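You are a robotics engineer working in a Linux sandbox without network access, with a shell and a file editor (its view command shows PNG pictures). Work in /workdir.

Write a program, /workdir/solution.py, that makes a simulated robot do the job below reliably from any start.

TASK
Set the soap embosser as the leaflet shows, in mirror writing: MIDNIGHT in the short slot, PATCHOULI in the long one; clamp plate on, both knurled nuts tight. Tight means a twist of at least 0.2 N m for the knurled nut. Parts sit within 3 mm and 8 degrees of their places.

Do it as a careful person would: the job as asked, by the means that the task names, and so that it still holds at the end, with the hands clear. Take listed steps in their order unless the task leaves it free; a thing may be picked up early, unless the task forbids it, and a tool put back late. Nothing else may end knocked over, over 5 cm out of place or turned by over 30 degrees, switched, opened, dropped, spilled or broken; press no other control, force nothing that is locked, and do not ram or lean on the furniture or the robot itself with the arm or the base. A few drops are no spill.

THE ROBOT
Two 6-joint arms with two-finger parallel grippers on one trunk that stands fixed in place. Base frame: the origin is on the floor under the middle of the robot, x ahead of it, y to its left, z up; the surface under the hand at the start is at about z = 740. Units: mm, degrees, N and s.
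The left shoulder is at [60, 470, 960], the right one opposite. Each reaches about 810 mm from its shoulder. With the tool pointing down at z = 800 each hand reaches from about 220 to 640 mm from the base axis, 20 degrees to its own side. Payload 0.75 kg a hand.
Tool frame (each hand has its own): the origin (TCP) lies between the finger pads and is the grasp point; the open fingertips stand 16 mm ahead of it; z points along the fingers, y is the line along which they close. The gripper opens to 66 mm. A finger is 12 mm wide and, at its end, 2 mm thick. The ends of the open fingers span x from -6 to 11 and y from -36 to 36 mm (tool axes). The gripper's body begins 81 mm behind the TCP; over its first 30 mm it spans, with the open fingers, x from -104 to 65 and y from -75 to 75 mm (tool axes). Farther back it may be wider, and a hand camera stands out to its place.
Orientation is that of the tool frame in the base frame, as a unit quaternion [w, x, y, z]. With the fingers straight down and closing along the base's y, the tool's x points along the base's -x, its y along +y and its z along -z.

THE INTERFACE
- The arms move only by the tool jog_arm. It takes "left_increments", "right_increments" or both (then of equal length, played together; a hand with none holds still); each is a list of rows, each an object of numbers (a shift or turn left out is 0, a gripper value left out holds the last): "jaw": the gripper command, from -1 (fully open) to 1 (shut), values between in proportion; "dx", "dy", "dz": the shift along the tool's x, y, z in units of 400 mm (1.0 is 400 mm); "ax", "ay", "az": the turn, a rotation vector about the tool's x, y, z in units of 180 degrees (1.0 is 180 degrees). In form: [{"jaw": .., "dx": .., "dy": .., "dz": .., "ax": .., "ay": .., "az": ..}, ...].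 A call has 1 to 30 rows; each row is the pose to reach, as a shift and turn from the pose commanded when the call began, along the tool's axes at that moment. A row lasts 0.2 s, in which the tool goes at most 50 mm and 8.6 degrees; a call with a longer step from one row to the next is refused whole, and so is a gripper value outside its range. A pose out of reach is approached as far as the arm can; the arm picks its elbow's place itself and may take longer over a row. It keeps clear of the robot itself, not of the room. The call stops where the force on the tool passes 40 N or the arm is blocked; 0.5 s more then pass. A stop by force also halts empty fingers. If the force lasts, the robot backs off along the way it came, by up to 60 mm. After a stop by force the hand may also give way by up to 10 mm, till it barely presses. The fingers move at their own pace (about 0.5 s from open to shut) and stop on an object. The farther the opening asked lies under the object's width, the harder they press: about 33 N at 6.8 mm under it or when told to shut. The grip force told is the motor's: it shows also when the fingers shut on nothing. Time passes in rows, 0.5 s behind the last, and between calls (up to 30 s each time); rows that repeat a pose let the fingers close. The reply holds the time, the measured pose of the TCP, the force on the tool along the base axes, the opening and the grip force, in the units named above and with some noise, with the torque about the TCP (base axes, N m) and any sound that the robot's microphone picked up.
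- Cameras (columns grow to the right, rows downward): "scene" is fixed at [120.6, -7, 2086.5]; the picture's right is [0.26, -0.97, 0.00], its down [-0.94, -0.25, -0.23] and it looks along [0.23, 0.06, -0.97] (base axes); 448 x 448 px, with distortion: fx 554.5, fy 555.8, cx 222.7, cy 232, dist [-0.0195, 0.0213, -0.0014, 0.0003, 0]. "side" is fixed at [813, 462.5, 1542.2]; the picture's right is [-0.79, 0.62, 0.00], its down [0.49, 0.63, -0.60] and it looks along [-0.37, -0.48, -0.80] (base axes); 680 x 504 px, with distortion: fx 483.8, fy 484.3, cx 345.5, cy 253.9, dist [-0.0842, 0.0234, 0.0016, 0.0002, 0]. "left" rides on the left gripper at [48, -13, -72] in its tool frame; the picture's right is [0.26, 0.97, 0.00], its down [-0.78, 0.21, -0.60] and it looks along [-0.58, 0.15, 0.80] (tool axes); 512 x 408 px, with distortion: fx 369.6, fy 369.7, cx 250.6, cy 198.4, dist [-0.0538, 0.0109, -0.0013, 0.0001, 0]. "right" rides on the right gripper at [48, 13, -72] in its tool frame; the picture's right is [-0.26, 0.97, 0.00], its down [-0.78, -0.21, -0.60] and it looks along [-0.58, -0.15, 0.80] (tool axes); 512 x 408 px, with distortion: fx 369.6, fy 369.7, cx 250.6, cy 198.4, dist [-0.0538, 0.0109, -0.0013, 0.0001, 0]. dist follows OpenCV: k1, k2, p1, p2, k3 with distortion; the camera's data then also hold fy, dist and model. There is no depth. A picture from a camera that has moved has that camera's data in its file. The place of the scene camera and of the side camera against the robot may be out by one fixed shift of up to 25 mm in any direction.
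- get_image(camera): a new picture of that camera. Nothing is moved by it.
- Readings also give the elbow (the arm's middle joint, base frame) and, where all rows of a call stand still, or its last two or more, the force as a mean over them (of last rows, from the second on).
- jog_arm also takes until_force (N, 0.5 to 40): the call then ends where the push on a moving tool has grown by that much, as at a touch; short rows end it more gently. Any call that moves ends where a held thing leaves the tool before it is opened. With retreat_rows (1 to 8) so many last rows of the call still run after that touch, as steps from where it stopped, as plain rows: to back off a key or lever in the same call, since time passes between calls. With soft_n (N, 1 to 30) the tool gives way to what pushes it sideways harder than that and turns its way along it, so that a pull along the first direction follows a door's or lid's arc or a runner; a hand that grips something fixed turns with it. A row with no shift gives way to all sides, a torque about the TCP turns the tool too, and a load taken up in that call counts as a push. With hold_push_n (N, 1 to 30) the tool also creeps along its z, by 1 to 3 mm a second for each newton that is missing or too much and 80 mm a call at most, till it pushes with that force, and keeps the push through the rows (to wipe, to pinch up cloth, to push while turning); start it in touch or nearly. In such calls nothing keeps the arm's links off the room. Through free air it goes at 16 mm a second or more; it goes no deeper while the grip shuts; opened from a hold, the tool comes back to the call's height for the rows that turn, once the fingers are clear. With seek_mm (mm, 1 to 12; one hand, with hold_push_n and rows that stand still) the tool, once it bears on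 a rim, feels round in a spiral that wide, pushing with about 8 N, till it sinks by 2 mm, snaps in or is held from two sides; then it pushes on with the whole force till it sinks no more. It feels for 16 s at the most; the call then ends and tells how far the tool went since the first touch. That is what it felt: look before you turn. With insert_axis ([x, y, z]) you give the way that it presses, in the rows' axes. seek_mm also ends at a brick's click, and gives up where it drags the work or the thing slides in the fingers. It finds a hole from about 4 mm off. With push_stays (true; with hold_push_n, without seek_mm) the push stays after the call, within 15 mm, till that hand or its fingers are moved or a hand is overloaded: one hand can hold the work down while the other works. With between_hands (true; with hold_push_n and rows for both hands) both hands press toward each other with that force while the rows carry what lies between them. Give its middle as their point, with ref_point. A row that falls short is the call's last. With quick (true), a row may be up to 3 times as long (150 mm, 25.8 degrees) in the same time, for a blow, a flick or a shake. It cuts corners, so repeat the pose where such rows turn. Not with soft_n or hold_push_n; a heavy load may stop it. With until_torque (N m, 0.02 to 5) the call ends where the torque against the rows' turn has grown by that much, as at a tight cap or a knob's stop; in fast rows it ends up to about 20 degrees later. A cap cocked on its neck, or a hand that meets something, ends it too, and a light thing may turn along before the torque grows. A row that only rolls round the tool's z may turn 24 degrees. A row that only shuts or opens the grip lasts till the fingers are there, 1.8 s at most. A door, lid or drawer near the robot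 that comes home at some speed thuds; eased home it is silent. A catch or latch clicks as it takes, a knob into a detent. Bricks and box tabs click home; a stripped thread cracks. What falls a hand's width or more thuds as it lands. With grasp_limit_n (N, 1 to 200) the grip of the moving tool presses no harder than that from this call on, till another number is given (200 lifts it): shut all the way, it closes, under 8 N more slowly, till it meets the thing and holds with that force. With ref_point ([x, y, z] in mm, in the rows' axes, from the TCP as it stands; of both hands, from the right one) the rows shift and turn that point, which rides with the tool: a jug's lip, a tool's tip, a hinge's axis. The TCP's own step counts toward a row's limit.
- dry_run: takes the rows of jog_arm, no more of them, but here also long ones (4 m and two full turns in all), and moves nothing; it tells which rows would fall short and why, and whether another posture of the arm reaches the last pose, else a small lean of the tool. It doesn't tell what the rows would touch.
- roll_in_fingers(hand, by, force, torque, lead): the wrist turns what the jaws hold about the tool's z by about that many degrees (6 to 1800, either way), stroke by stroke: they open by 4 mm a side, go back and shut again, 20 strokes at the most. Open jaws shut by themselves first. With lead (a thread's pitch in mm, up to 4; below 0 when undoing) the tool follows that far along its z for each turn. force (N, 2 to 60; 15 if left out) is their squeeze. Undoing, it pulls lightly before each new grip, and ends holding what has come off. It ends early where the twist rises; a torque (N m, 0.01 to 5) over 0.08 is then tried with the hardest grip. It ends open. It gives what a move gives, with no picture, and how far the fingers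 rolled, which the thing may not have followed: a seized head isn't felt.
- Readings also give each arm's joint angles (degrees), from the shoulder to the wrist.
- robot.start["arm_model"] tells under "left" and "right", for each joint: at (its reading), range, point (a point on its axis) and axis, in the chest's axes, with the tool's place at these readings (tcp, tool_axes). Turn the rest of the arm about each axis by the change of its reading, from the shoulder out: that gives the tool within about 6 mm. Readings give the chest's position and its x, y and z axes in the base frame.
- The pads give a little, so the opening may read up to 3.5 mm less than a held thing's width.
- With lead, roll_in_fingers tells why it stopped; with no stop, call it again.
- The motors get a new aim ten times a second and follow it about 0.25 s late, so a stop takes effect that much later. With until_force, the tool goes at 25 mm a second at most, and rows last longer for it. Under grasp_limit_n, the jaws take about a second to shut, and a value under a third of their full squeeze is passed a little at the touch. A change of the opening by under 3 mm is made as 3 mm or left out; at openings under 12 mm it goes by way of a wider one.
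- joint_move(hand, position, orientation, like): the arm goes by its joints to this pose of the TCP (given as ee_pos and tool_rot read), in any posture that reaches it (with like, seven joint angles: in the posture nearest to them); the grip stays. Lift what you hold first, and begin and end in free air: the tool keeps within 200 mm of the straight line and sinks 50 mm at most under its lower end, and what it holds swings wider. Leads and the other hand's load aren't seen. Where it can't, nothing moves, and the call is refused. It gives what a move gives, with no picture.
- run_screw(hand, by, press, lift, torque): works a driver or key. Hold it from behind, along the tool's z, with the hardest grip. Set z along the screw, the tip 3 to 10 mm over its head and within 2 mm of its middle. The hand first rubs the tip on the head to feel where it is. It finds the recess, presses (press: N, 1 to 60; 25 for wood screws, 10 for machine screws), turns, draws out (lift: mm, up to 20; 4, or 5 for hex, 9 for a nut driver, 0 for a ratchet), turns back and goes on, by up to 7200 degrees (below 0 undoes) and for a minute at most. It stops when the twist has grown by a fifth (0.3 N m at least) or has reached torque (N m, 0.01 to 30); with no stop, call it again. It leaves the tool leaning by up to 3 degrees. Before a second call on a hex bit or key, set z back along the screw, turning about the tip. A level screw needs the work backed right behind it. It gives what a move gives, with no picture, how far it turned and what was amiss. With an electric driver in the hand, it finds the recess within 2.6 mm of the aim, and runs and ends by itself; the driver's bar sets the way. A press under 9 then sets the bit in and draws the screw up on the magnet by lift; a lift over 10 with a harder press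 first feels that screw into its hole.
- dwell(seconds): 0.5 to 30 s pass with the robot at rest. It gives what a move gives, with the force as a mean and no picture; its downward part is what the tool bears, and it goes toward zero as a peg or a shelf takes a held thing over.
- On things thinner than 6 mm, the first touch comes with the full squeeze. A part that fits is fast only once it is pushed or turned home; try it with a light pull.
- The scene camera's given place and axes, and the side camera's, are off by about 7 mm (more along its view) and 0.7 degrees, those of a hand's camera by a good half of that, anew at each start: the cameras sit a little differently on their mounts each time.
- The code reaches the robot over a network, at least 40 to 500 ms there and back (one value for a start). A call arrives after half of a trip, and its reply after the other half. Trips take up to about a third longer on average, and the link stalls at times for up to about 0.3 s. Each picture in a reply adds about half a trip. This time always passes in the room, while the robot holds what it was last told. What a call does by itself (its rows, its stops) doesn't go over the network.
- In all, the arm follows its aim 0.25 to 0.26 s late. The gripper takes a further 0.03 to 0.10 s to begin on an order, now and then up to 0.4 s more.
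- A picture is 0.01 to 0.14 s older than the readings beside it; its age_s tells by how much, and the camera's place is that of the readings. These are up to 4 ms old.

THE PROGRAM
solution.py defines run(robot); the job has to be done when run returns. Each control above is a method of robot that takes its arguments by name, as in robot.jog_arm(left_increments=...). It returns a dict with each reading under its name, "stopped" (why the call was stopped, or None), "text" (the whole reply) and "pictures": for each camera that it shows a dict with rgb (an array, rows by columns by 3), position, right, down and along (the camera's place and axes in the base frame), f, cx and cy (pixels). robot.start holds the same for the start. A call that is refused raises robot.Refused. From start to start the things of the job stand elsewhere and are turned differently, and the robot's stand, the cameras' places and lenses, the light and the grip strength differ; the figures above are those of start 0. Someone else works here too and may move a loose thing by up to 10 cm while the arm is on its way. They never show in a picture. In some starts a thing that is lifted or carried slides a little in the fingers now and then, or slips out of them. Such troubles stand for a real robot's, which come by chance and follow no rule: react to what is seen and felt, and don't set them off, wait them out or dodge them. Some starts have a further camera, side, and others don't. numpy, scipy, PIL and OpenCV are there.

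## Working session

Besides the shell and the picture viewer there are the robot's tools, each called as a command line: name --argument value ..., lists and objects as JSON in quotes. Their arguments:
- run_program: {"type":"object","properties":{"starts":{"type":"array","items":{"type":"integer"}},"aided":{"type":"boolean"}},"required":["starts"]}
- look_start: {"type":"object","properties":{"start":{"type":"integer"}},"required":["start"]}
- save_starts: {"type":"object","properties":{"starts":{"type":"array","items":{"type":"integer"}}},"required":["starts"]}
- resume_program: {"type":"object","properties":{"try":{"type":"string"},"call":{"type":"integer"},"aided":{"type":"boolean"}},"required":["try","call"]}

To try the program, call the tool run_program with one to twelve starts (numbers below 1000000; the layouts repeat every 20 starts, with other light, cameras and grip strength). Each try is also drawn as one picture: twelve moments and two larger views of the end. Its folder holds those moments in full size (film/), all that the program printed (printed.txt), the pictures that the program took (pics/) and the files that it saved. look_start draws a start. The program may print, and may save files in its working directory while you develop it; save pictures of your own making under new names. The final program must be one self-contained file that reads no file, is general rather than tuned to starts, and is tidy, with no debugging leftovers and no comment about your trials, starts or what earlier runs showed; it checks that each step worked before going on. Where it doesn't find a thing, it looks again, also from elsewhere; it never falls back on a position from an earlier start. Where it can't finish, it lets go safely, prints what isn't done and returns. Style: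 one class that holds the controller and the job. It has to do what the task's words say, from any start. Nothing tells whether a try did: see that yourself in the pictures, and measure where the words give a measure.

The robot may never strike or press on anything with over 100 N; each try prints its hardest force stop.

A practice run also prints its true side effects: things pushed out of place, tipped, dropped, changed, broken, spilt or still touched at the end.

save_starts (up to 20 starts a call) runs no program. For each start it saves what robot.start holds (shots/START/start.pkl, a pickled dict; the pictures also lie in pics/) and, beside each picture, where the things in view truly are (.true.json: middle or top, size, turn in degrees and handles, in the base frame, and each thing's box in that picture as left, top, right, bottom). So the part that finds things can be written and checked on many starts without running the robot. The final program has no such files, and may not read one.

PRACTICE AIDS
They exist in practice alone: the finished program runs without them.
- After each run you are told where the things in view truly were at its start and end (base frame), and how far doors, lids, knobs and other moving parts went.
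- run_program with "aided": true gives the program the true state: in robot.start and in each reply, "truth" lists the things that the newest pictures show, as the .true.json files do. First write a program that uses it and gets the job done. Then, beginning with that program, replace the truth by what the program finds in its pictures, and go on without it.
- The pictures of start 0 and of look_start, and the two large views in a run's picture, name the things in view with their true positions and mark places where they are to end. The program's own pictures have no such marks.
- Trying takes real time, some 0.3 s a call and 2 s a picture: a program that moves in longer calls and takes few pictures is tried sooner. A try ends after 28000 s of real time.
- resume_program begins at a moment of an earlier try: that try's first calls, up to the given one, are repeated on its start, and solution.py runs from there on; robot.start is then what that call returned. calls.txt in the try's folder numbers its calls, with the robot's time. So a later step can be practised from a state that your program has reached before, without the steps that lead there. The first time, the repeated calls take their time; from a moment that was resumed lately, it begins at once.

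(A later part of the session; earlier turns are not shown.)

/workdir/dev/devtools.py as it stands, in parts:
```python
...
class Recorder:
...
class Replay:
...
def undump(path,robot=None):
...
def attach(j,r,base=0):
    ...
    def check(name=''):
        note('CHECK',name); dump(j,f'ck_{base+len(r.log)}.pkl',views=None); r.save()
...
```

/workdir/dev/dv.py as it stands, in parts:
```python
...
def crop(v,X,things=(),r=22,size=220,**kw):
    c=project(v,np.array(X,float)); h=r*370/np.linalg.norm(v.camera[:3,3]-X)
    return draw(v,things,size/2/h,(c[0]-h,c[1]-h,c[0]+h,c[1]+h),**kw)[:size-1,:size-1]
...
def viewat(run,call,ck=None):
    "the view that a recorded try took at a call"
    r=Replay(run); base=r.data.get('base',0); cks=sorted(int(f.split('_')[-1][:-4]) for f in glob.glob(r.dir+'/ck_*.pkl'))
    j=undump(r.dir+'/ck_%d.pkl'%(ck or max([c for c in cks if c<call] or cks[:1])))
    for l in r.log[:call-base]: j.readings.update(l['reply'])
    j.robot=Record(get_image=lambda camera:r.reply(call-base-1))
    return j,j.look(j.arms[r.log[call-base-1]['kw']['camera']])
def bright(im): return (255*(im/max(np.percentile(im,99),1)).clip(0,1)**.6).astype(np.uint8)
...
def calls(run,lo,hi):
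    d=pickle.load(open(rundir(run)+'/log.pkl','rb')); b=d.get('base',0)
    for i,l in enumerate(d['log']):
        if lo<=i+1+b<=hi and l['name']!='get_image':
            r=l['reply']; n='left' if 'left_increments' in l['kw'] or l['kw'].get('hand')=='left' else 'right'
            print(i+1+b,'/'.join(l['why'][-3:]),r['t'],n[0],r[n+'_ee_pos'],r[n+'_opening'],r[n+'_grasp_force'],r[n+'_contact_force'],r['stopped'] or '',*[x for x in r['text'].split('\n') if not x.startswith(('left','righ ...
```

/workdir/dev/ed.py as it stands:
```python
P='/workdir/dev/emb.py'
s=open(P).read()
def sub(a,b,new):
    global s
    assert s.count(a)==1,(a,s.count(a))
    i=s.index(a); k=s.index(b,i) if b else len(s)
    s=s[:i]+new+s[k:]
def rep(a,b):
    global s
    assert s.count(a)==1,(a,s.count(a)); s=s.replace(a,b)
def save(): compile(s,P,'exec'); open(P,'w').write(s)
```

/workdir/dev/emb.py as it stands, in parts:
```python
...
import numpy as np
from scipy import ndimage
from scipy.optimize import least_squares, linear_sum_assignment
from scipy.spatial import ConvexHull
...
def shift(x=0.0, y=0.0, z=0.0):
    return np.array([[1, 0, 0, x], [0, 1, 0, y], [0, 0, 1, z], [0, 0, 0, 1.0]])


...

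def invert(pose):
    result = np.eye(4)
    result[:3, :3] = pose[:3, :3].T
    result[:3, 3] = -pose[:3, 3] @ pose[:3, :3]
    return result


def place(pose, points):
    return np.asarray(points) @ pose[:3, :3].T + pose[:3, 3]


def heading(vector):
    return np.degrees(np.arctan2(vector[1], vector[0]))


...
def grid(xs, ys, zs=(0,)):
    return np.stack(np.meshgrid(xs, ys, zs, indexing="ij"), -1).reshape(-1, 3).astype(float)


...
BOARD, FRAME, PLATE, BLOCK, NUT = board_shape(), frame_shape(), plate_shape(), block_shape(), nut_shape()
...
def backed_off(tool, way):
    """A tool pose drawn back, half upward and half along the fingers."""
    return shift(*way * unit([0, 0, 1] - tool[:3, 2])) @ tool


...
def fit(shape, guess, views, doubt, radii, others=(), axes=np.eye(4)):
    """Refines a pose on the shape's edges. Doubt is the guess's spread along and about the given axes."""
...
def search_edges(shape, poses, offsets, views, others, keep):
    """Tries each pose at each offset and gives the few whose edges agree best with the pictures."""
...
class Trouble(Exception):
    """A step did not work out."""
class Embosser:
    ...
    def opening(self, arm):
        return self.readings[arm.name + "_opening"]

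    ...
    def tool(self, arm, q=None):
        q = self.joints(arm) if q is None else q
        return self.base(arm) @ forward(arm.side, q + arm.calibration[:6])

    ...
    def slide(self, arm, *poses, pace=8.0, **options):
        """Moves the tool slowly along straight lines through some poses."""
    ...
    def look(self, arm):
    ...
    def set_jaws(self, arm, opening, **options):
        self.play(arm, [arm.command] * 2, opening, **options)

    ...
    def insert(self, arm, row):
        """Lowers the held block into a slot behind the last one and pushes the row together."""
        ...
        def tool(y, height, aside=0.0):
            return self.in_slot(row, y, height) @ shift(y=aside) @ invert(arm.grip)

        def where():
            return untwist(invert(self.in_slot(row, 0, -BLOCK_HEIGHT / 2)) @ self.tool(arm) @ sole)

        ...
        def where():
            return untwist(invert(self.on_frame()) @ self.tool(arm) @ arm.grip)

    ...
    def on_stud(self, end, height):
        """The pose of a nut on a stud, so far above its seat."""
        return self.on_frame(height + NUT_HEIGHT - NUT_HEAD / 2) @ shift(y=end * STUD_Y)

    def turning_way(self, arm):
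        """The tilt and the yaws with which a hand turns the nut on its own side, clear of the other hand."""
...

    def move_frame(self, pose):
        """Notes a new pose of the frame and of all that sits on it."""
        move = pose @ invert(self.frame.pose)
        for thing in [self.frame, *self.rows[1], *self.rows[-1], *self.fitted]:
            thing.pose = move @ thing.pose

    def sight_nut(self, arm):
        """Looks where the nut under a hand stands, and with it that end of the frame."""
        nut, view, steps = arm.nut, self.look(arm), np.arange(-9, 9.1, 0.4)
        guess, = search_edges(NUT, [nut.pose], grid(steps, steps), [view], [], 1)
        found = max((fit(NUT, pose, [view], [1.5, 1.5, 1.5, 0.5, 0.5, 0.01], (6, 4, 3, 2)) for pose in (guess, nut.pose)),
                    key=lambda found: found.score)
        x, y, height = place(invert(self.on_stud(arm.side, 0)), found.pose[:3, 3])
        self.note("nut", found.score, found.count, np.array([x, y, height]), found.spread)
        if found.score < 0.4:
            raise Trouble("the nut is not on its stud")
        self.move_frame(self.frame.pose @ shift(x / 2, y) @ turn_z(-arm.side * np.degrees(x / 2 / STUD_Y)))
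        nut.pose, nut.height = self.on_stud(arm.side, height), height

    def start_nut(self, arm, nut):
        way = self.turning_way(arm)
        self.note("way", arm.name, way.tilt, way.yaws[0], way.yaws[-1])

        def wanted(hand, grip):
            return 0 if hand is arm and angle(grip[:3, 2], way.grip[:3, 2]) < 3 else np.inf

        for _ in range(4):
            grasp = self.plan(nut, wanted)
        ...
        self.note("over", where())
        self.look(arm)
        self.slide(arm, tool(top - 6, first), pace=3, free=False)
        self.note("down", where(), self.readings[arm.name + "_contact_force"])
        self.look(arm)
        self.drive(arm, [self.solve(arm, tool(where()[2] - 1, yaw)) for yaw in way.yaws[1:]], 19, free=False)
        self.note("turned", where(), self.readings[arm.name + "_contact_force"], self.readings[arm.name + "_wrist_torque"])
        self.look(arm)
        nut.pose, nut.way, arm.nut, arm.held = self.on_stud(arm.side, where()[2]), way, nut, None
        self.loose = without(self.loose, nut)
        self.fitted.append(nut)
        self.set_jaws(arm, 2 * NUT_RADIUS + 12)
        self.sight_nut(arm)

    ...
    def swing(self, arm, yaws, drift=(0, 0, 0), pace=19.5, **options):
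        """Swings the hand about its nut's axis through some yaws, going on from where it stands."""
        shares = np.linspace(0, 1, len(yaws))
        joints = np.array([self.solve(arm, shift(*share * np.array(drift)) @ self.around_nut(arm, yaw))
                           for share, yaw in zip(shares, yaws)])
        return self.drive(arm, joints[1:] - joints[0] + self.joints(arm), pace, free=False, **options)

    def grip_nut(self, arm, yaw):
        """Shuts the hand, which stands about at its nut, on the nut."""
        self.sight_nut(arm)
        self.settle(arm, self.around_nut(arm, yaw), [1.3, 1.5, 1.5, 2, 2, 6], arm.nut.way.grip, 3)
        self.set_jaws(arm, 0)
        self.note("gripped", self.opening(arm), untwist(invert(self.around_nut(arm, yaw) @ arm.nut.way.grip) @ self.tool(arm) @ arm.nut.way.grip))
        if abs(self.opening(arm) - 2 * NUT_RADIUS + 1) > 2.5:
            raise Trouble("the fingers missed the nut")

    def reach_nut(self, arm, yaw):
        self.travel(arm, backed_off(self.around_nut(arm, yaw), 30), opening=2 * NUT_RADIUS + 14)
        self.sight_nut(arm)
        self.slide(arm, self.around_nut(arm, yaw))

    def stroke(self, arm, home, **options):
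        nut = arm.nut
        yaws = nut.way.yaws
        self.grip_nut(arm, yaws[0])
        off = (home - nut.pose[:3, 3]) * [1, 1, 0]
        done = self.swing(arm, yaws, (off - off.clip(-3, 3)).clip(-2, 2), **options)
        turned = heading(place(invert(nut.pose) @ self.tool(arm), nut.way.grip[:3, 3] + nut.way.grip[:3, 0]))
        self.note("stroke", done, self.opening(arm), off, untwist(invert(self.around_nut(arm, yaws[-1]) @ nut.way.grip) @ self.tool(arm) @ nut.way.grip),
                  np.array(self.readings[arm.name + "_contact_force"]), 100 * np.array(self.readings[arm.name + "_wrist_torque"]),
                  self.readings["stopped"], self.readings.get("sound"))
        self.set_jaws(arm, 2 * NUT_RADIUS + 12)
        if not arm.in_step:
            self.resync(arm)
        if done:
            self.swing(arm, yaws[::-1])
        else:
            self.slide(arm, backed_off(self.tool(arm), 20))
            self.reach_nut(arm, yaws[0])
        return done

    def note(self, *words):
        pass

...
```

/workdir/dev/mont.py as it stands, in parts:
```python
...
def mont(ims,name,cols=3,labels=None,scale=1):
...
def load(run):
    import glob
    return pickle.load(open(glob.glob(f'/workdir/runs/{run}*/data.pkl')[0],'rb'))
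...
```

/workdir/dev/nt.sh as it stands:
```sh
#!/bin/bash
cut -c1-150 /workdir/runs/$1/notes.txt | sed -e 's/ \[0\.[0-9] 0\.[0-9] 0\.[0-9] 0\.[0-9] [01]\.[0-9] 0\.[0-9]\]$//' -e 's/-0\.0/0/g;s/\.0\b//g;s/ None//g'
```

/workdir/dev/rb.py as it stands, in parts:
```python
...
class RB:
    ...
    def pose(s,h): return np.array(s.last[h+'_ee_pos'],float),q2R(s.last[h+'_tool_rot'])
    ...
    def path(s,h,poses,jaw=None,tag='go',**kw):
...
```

```bash
cd /workdir; export OMP_NUM_THREADS=1; cat > e.py <<'E'
import sys; sys.path.insert(0,'/workdir/dev')
from ed import *
sub('''def invert(pose):''','''def place(pose''','')
rep('''from scipy import ndimage
''','''from numpy.linalg import inv as invert
from scipy import ndimage
''')
sub('''    def move_frame(self, pose):''','''    def start_nut''','''    def sight_nut(self, arm):
        """Looks where the nut under a hand stands by now."""
        nut, view, steps = arm.nut, self.look(arm), np.arange(-9, 9.1, 0.4)
        guess, = search_edges(NUT, [nut.pose], grid(steps, steps), [view], [], 1)
        found = max((fit(NUT, pose, [view], [1.5, 1.5, 1.5, 0.5, 0.5, 0.01], (6, 4, 3, 2)) for pose in (guess, nut.pose)),
                    key=lambda found: found.score)
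        self.note("nut", found.score, found.pose[:3, 3] - nut.home)
        if found.score < 0.4:
            raise Trouble("the nut is not on its stud")
        nut.pose[:3, 3] = found.pose[:3, 3]

''')
rep('''        nut.pose, nut.way, arm.nut, arm.held = self.on_stud(arm.side, where()[2]), way, nut, None
''','''        nut.pose, nut.way, arm.nut, arm.held = self.on_stud(arm.side, where()[2]), way, nut, None
        nut.home = self.on_stud(arm.side, 0)[:3, 3]
''')
rep("def stroke(self, arm, home, **options):","def stroke(self, arm, **options):")
rep("off = (home - nut.pose[:3, 3])","off = (nut.home - nut.pose[:3, 3])")
rep('''        turned = heading(place(invert(nut.pose) @ self.tool(arm), nut.way.grip[:3, 3] + nut.way.grip[:3, 0]))
''','')
rep('''self.opening(arm), off, untwist''','''self.opening(arm), untwist''')
rep('''                  self.readings["stopped"], self.readings.get("sound"))''','''                  *[x[:60] for x in self.readings["text"].split("\\n") if not x.startswith(("left", "right", "chest", "t:"))])''')
save()
E
python3 e.py && cat > solution.py <<'E'
import sys; sys.path.insert(0,'/workdir/dev')
import emb, devtools, pickle, traceback
from emb import *
def run(robot):
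    r=devtools.Recorder(robot); j=devtools.undump('/workdir/runs/011_start1/ck_233.pkl',r); devtools.attach(j,r,233)
    try:
        L,R=j.arms['left'],j.arms['right']
        j.fitted=[j.plate,L.nut,R.nut]
        for a in (L,R): a.nut.way=j.turning_way(a); a.nut.pose=j.on_stud(a.side,a.nut.height); a.nut.home=j.on_stud(a.side,0)[:3,3]
        for a,b in ((R,L),(L,R)):
            mid=b.nut.way.yaws[len(b.nut.way.yaws)//2]
            j.reach_nut(b,mid); j.grip_nut(b,mid)
            j.reach_nut(a,a.nut.way.yaws[0])
            j.check('hold')
            for i in range(45):
                if not j.stroke(a,until_torque=0.2): break
            j.check('seat')
            y=a.nut.way.yaws[0]; j.grip_nut(a,y); p0=j.tool(a)
            for k in range(12):
                j.swing(a,[y-5*k,y-5*k-5],pace=8)
                j.note('tq',k,heading((j.tool(a)[:3,:3]@p0[:3,:3].T)[:,0]),100*np.array(j.readings[a.name+'_wrist_torque']),*[x[:60] for x in j.readings["text"].split("\n") if not x.startswith(("left", "right", "chest", "t:"))])
                if k%4==3: j.look(a)
            for c in (a,b): j.set_jaws(c,37); j.slide(c,backed_off(j.tool(c),30))
        j.check('end')
    except Exception: traceback.print_exc(file=sys.stdout,limit=-2)
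    r.save()
E
```

```text
(no output)
```

resume_program --try "runs/011_start1" --call 233

```text
start 1: the program ran to its end; ended at 975 s after 301 calls; force stops 0; side effects: none; picture: runs/013_start1/film.png
truly, at the start (base frame, mm): clamp plate middle [392.0, 106.0, 762.0], turned -90.0 degrees; letter m block middle [370.0, -79.0, 762.0], turned 105.0 degrees; letter i block middle [315.0, 70.0, 747.0], turned -85.0 degrees; letter d block middle [448.0, 173.0, 762.0], turned -4.0 degrees; letter n block middle [528.0, -39.0, 762.0], turned 30.0 degrees; letter i block middle [393.0, 305.0, 762.0], turned 145.0 degrees; letter g block middle [432.0, 274.0, 762.0], turned -67.0 degrees; letter h block middle [567.0, -5.0, 762.0], turned -109.0 degrees; letter t block middle [382.0, -45.0, 762.0], turned -180.0 degrees; letter p block middle [558.0, 95.0, 762.0], turned -90.0 degrees; letter a block middle [475.0, 259.0, 762.0], turned 153.0 degrees; letter t block middle [402.0, -194.0, 754.0], turned 20.0 degrees; letter c block middle [346.0, 354.0, 762.0], turned -145.0 degrees; letter h block middle [592.0, 220.0, 754.0], turned -39.0 degrees; letter o block middle [337.0, -11.0, 762.0], turned -139.0 degrees; letter u block middle [337.0, -151.0, 762.0], turned -116.0 degrees
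truly, at the end (base frame, mm): clamp plate middle [486.0, 109.0, 764.0], turned -105.0 degrees; letter m block middle [368.0, -79.0, 762.0], turned 105.0 degrees; letter i block middle [315.0, 70.0, 747.0], turned -85.0 degrees; letter d block middle [447.0, 173.0, 762.0], turned -5.0 degrees; letter n block middle [526.0, -40.0, 762.0], turned 30.0 degrees; letter i block middle [393.0, 305.0, 762.0], turned 145.0 degrees; letter h block middle [565.0, -6.0, 762.0], turned -109.0 degrees; letter t block middle [380.0, -45.0, 762.0], turned 180.0 degrees; letter p block middle [557.0, 94.0, 762.0], turned -91.0 degrees; letter a block middle [475.0, 258.0, 762.0], turned 152.0 degrees; letter t block middle [402.0, -194.0, 754.0], turned 20.0 degrees; letter c block middle [346.0, 354.0, 762.0], turned -146.0 degrees; letter h block middle [592.0, 220.0, 754.0], turned -39.0 degrees; letter o block middle [335.0, -11.0, 762.0], turned -140.0 degrees; letter u block middle [335.0, -151.0, 762.0], turned -116.0 degrees; letter l block middle [308.0, -80.0, 747.0], turned -37.0 degrees
```

```bash
cd /workdir; dev/nt.sh 013_start1 | awk '/ nut /{n++; if(n%3==0||n>34)print; next} /gripped/{next} /stroke True/{m++; if(m%5==0)print; next} {print}' | cut -c1-125
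```

```text
241 nut 0.77 [0.9 1.7 4.4]
242 CHECK hold
255 nut 0.73 [1.2 2.3 3.8]
272 stroke True 24.80 [-2.1 -0.1 -2.4 0.1 0.1 0.1] [-3.2 -5.2 0.3] [19 5 9]
275 nut 0.73 [1.4 2.1 3.3]
297 nut 0.65 [-8.7 2.7 2.8]
309 stroke True 24.40 [0.1 0.6 1.5 1.1 0 0.7] [-4.2 -8.3 3.7] [10 8 3]
318 nut 0.70 [-16.7 4.7 2.1]
339 nut 0.77 [-24.8 5.2 1.7]
342 stroke True 24.80 [-2.9 0.3 -1.2 2.1 0.3 0.5] [-1.2 -3.5 2.5] [15 3 6]
359 nut 0.78 [-29.6 5.7 1.1]
375 stroke True 24.40 [-1.4 0.4 -0.9 1.6 -0.1 0.6] [-2.6 -6 3.5] [10 0 1]
378 nut 0.80 [-31.8 6.7 0.5]
398 nut 0.73 [-41.7 9.1 0]
409 stroke True 24.80 [-1 -1 -1.3 1.1 0.4 0.2] [-0.1 -2.6 0.4] [20 0 11]
420 nut 0.74 [-45.4 9.1 -0.9]
425 stroke False 24.40 [-0.2 -0.8 -1.9 1 -0.6 40.3] [-0.1 -1.2 -1.8] [-9 -28 -10] stopped in row 5 (right hand): the torque g
431 CHECK seat
435 tq 0 -4.24 [0 -1 36]
436 tq 1 -8.43 [-11 0 30]
437 tq 2 -13.08 [-4 11 33]
438 tq 3 -17.74 [1 3 22]
440 tq 4 -22.74 [-1 11 12]
441 tq 5 -27.74 [7 4 -7]
442 tq 6 -32.61 [3 19 18]
443 tq 7 -37.08 [18 8 33]
445 tq 8 -41.47 [7 0 30]
446 tq 9 -46.08 [16 4 23]
447 tq 10 -50.72 [12 6 19]
448 tq 11 -55.62 [17 9 17]
455 nut 0.81 [-46.4 9.2 -1.1]
462 nut 0.66 [1.6 3.4 2.2]
463 CHECK hold
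464 nut 0.61 [1.6 3.3 2.1]
471 nut 0.67 [2.1 3.3 0.8]
476 nut 0.71 [-0.3 4.1 0.5]
481 nut 0.72 [0.4 3.6 0.4]
484 stroke True 24.80 [1 0.3 -0.8 0.4 -0.4 -0.9] [1.4 -1 2.4] [-17 12 8]
487 nut 0.74 [0.2 3.7 -0.3]
494 nut 0.72 [-0.5 3.8 -0.7]
499 nut 0.74 [1.5 3 -1.2]
505 nut 0.76 [1 3.1 -1.9]
507 stroke False 24.80 [1.2 0.6 1 0.4 -1.3 72.2] [-0.6 0 0.1] [-5 1 -18] stopped in row 11 (left hand): the torque grew by th
512 nut 0.66 [1.4 3.4 -2.3]
513 CHECK seat
514 nut 0.75 [1.3 3.3 -1.8]
516 tq 0 -4.61 [1 -15 21]
517 tq 1 -9.15 [5 -11 30]
518 tq 2 -13.67 [10 -14 37]
519 tq 3 -17.95 [3 -15 43]
521 tq 4 -22.31 [4 -23 36]
522 tq 5 -27.08 [3 -22 31]
523 tq 6 -31.84 [-1 -14 15]
524 tq 7 -36.53 [-5 -21 18]
526 tq 8 -41.00 [0 -15 28]
527 tq 9 -45.74 [-4 -15 11]
528 tq 10 -51.00 [-2 -12 -7]
529 tq 11 -56.03 [-6 -19 8]
534 CHECK end
```

```bash
cd /workdir; export OMP_NUM_THREADS=1; cat > t.py <<'E'
import sys; sys.path.insert(0,'/workdir/dev')
from dv import *
ims=[];strips=[]
for c in (514,520,525,530):
    j,v=viewat('013_start1',c); L=j.arms['left']
    f=fit(NUT,L.nut.pose,[v],[1.5,1.5,1.5,.5,.5,.01],(8,6,4,3,2)); print(c,f.score,place(invert(j.tool(L)),f.pose[:3,3]),j.opening(L),j.readings['left_grasp_force'])
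    ims.append(bright(crop(v,f.pose[:3,3],r=24,size=340,mask=False))[::-1,::-1].copy())
mont(ims,'/workdir/v/a.png',4,[514,520,525,530],1)
d=pickle.load(open('/workdir/runs/013_start1/log.pkl','rb'))
for i in range(515,530):
    r=d['log'][i-234]['reply']; print(i,r['left_opening'],r['left_grasp_force'],r['left_wrist_torque'][2],r['left_joint angles'][-1],r['right_ee_pos'],end=' | ' if i%2 else '\n')
E
python3 t.py
```

```text
514 0.7494955054981903 [-0.22 -1.11 12.3 ] 39.8 0.0
520 0.7162335227605224 [-0.84  0.75 11.12] 24.4 33.1
525 0.34959578949995446 [-4.58 -1.08 12.19] 23.8 33.2
530 0.3085126085663814 [-8.73 -2.58 12.07] 21.6 33.1
515 24.4 33.1 -0.07 152.7 [457.5, 5.3, 780.4] | 516 24.2 32.7 0.21 148.1 [457.5, 5.3, 780.4]
517 24.0 33.6 0.3 143.5 [457.4, 5.4, 780.4] | 518 24.2 32.8 0.37 138.8 [457.4, 5.4, 780.4]
519 24.4 33.1 0.43 134.4 [457.4, 5.4, 780.5] | Traceback (most recent call last):
  File "/workdir/t.py", line 11, in <module>
    r=d['log'][i-234]['reply']; print(i,r['left_opening'],r['left_grasp_force'],r['left_wrist_torque'][2],r['left_joint angles'][-1],r['right_ee_pos'],end=' | ' if i%2 else '\n')
                                        ~^^^^^^^^^^^^^^^^
KeyError: 'left_opening'
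```

View /workdir/v/a.png

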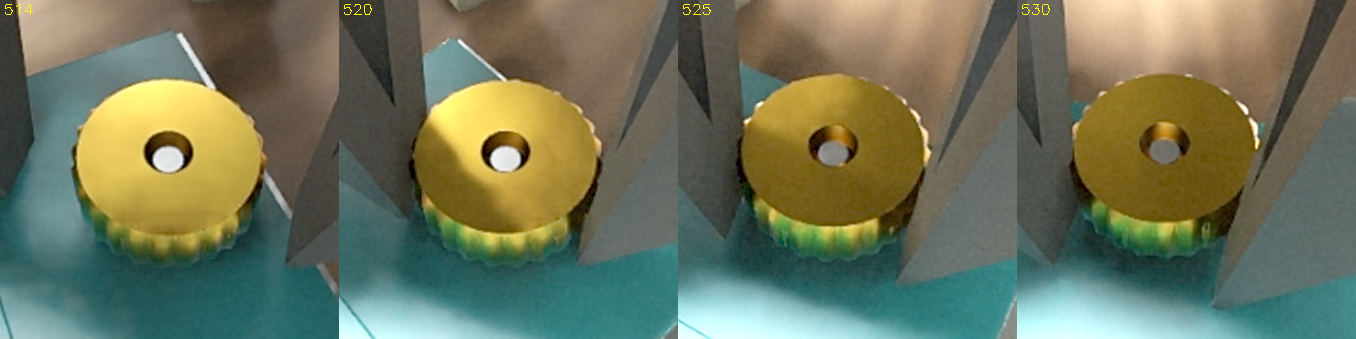

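```bash
cd /workdir; export OMP_NUM_THREADS=1; cat > t.py <<'E'
import sys; sys.path.insert(0,'/workdir/dev')
from dv import *
for run,cs,n in (('011_start0',(134,137,146,154,163,172,181),'left'),('011_start0',(206,208,215,222),'right')):
  for c in cs:
    j,v=viewat(run,c,134 if n=='left' else 206); L=j.arms[n]; st=np.arange(-9,9.1,.4)
    g,=search_edges(NUT,[L.nut.pose],grid(st,st),[v],[],1)
    f=max((fit(NUT,p,[v],[1.5,1.5,1.5,.5,.5,.01],(6,4,3,2)) for p in (g,L.nut.pose)),key=lambda f:f.score)
    p=fit(PLATE,shift(*(f.pose[:2,3]-L.nut.pose[:2,3]))@j.plate.pose,[v],[2,2,2,.2,.3,1],(10,6,4,2),[f])
    print(c,round(f.score,2),f.pose[:3,3],round(p.score,2),p.count,'plate z',p.pose[2,3].round(1),'h',(f.pose[2,3]-p.pose[2,3]-7.5).round(1))
E
python3 t.py
```

```text
134 0.69 [458.08 152.29 778.96] 0.81 41 plate z 766.9 h 4.6
137 0.72 [456.96 152.04 778.25] 0.81 39 plate z 766.2 h 4.5
146 0.71 [456.39 154.3  778.13] 0.86 40 plate z 766.2 h 4.4
154 0.73 [456.67 153.72 777.81] 0.83 46 plate z 766.7 h 3.6
163 0.7 [457.07 152.89 777.78] 0.8 39 plate z 766.6 h 3.6
172 0.6 [457.62 152.02 778.84] 0.76 39 plate z 767.1 h 4.3
181 0.62 [453.93 151.37 778.31] 0.85 40 plate z 766.6 h 4.2
206 0.64 [453.24 -50.76 778.41] 0.86 22 plate z 766.2 h 4.7
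208 0.66 [454.36 -49.99 778.62] 0.8 33 plate z 766.5 h 4.7
215 0.7 [454.1  -46.66 778.49] 0.86 35 plate z 766.5 h 4.5
222 0.27 [445.48 -55.01 778.76] 0.16 35 plate z 766.2 h 5.1
```

```bash
cd /workdir; export OMP_NUM_THREADS=1; cat > t.py <<'E'
import sys; sys.path.insert(0,'/workdir/dev')
from dv import *
ims=[];lab=[]
for run,cs,n,ck in (('011_start0',(137,154,163,181),'left',134),('011_start1',(124,142,159,168),'left',121)):
  for c in cs:
    j,v=viewat(run,c,ck); L=j.arms[n]; st=np.arange(-9,9.1,.4)
    g,=search_edges(NUT,[L.nut.pose],grid(st,st),[v],[],1)
    f=max((fit(NUT,p,[v],[1.5,1.5,1.5,.5,.5,.01],(6,4,3,2)) for p in (g,L.nut.pose)),key=lambda f:f.score)
    ims.append(bright(crop(v,f.pose[:3,3],[f],r=19,size=300,mask=False))[::-1,::-1].copy()); lab.append(c); print(c,f.pose[2,3].round(1),end=' ')
mont(ims,'/workdir/v/a.png',4,lab,1)
print(); calls('011_start0',126,170)
E
python3 t.py | cut -c1-130 | grep -v "^1.. .*settle"
```

```text
137 778.2 154 777.8 163 777.8 181 778.3 124 778.5 142 777.9 159 777.8 168 777.6 
128 slide/drive/play 299.3 l [453.7, 164.3, 791.6] 24.9 33.2 [1.1, 1.5, 5.6] 
130 start_nut/drive/play 307.0 l [454.4, 163.0, 791.0] 24.9 33.1 [-0.2, 0.4, 6.0] 
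131 start_nut/drive/play 308.1 l [454.4, 163.0, 791.0] 24.9 33.0 [-0.2, 0.3, 4.3] 
133 start_nut/set_jaws/play 310.2 l [454.2, 162.7, 791.0] 36.8 0.0 [-0.4, 1.6, 1.5] 
135 stroke/drive/play 317.8 l [451.9, 165.7, 792.9] 36.8 0.2 [2.2, -1.7, -1.2] 
136 stroke/drive/play 318.9 l [452.0, 165.8, 793.1] 36.8 0.0 [1.2, -1.4, -2.1] 
140 stroke/set_jaws/play 323.7 l [454.7, 165.2, 791.4] 24.9 33.0 [-3.3, 1.8, 0.8] 
141 stroke/drive/play 330.6 l [455.4, 164.1, 791.2] 24.9 32.8 [-0.1, -0.6, 4.4] 
142 stroke/drive/play 331.7 l [455.4, 164.1, 791.2] 24.9 33.3 [-1.1, -1.3, 5.8] 
143 stroke/set_jaws/play 333.2 l [455.3, 164.6, 790.1] 36.8 0.1 [-0.6, 1.1, 2.0] 
144 stroke/drive/play 340.3 l [453.3, 165.6, 792.1] 36.8 0.1 [0.6, -0.7, -1.4] 
145 stroke/drive/play 341.4 l [452.7, 165.9, 792.5] 36.8 0.1 [-0.1, -0.4, -1.8] 
148 stroke/set_jaws/play 344.8 l [454.1, 164.4, 791.1] 24.9 33.2 [-2.0, 2.3, 2.3] 
149 stroke/drive/play 351.8 l [453.7, 164.9, 790.7] 24.9 33.6 [1.9, -1.9, 7.8] 
150 stroke/drive/play 352.9 l [453.7, 164.9, 790.7] 24.9 33.0 [1.6, -1.3, 6.5] 
151 stroke/set_jaws/play 354.2 l [453.4, 165.6, 789.6] 36.8 0.1 [1.5, -0.8, 1.8] 
152 stroke/drive/play 361.1 l [456.0, 161.1, 796.4] 36.8 0.1 [5.4, -4.1, -1.4] 
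153 stroke/drive/play 362.2 l [455.9, 161.2, 796.5] 36.8 0.1 [6.8, -4.1, -1.1] 
157 stroke/set_jaws/play 367.1 l [452.9, 164.5, 790.1] 24.9 33.2 [-0.6, 1.1, 2.2] 
158 stroke/drive/play 374.0 l [453.7, 163.8, 790.0] 24.9 33.1 [-2.6, 2.7, 3.6] 
159 stroke/drive/play 375.1 l [453.7, 163.8, 790.0] 24.9 33.1 [-2.1, 2.5, 4.9] 
160 stroke/set_jaws/play 376.6 l [454.1, 162.5, 789.9] 36.8 0.1 [-0.9, 1.1, 1.5] 
161 stroke/drive/play 383.6 l [451.8, 165.9, 792.9] 36.8 0.1 [-3.4, 2.3, -0.5] 
162 stroke/drive/play 384.7 l [453.1, 165.0, 792.9] 36.8 0.1 [2.7, -1.4, -0.5] 
166 stroke/set_jaws/play 389.4 l [452.6, 165.2, 788.8] 24.9 32.6 [-5.4, 3.0, 1.6] 
167 stroke/drive/play 396.4 l [455.1, 162.7, 788.3] 24.9 33.1 [-0.2, -0.1, 0.6] 
168 stroke/drive/play 397.5 l [455.1, 162.7, 788.3] 24.9 33.3 [-0.6, 0.5, 0.1] 
169 stroke/set_jaws/play 399.0 l [454.8, 162.6, 788.2] 36.8 0.1 [0.8, -0.8, 0.4] 
170 stroke/drive/play 406.0 l [452.4, 164.5, 791.6] 36.8 0.0 [4.1, -2.4, -2.6] 
```

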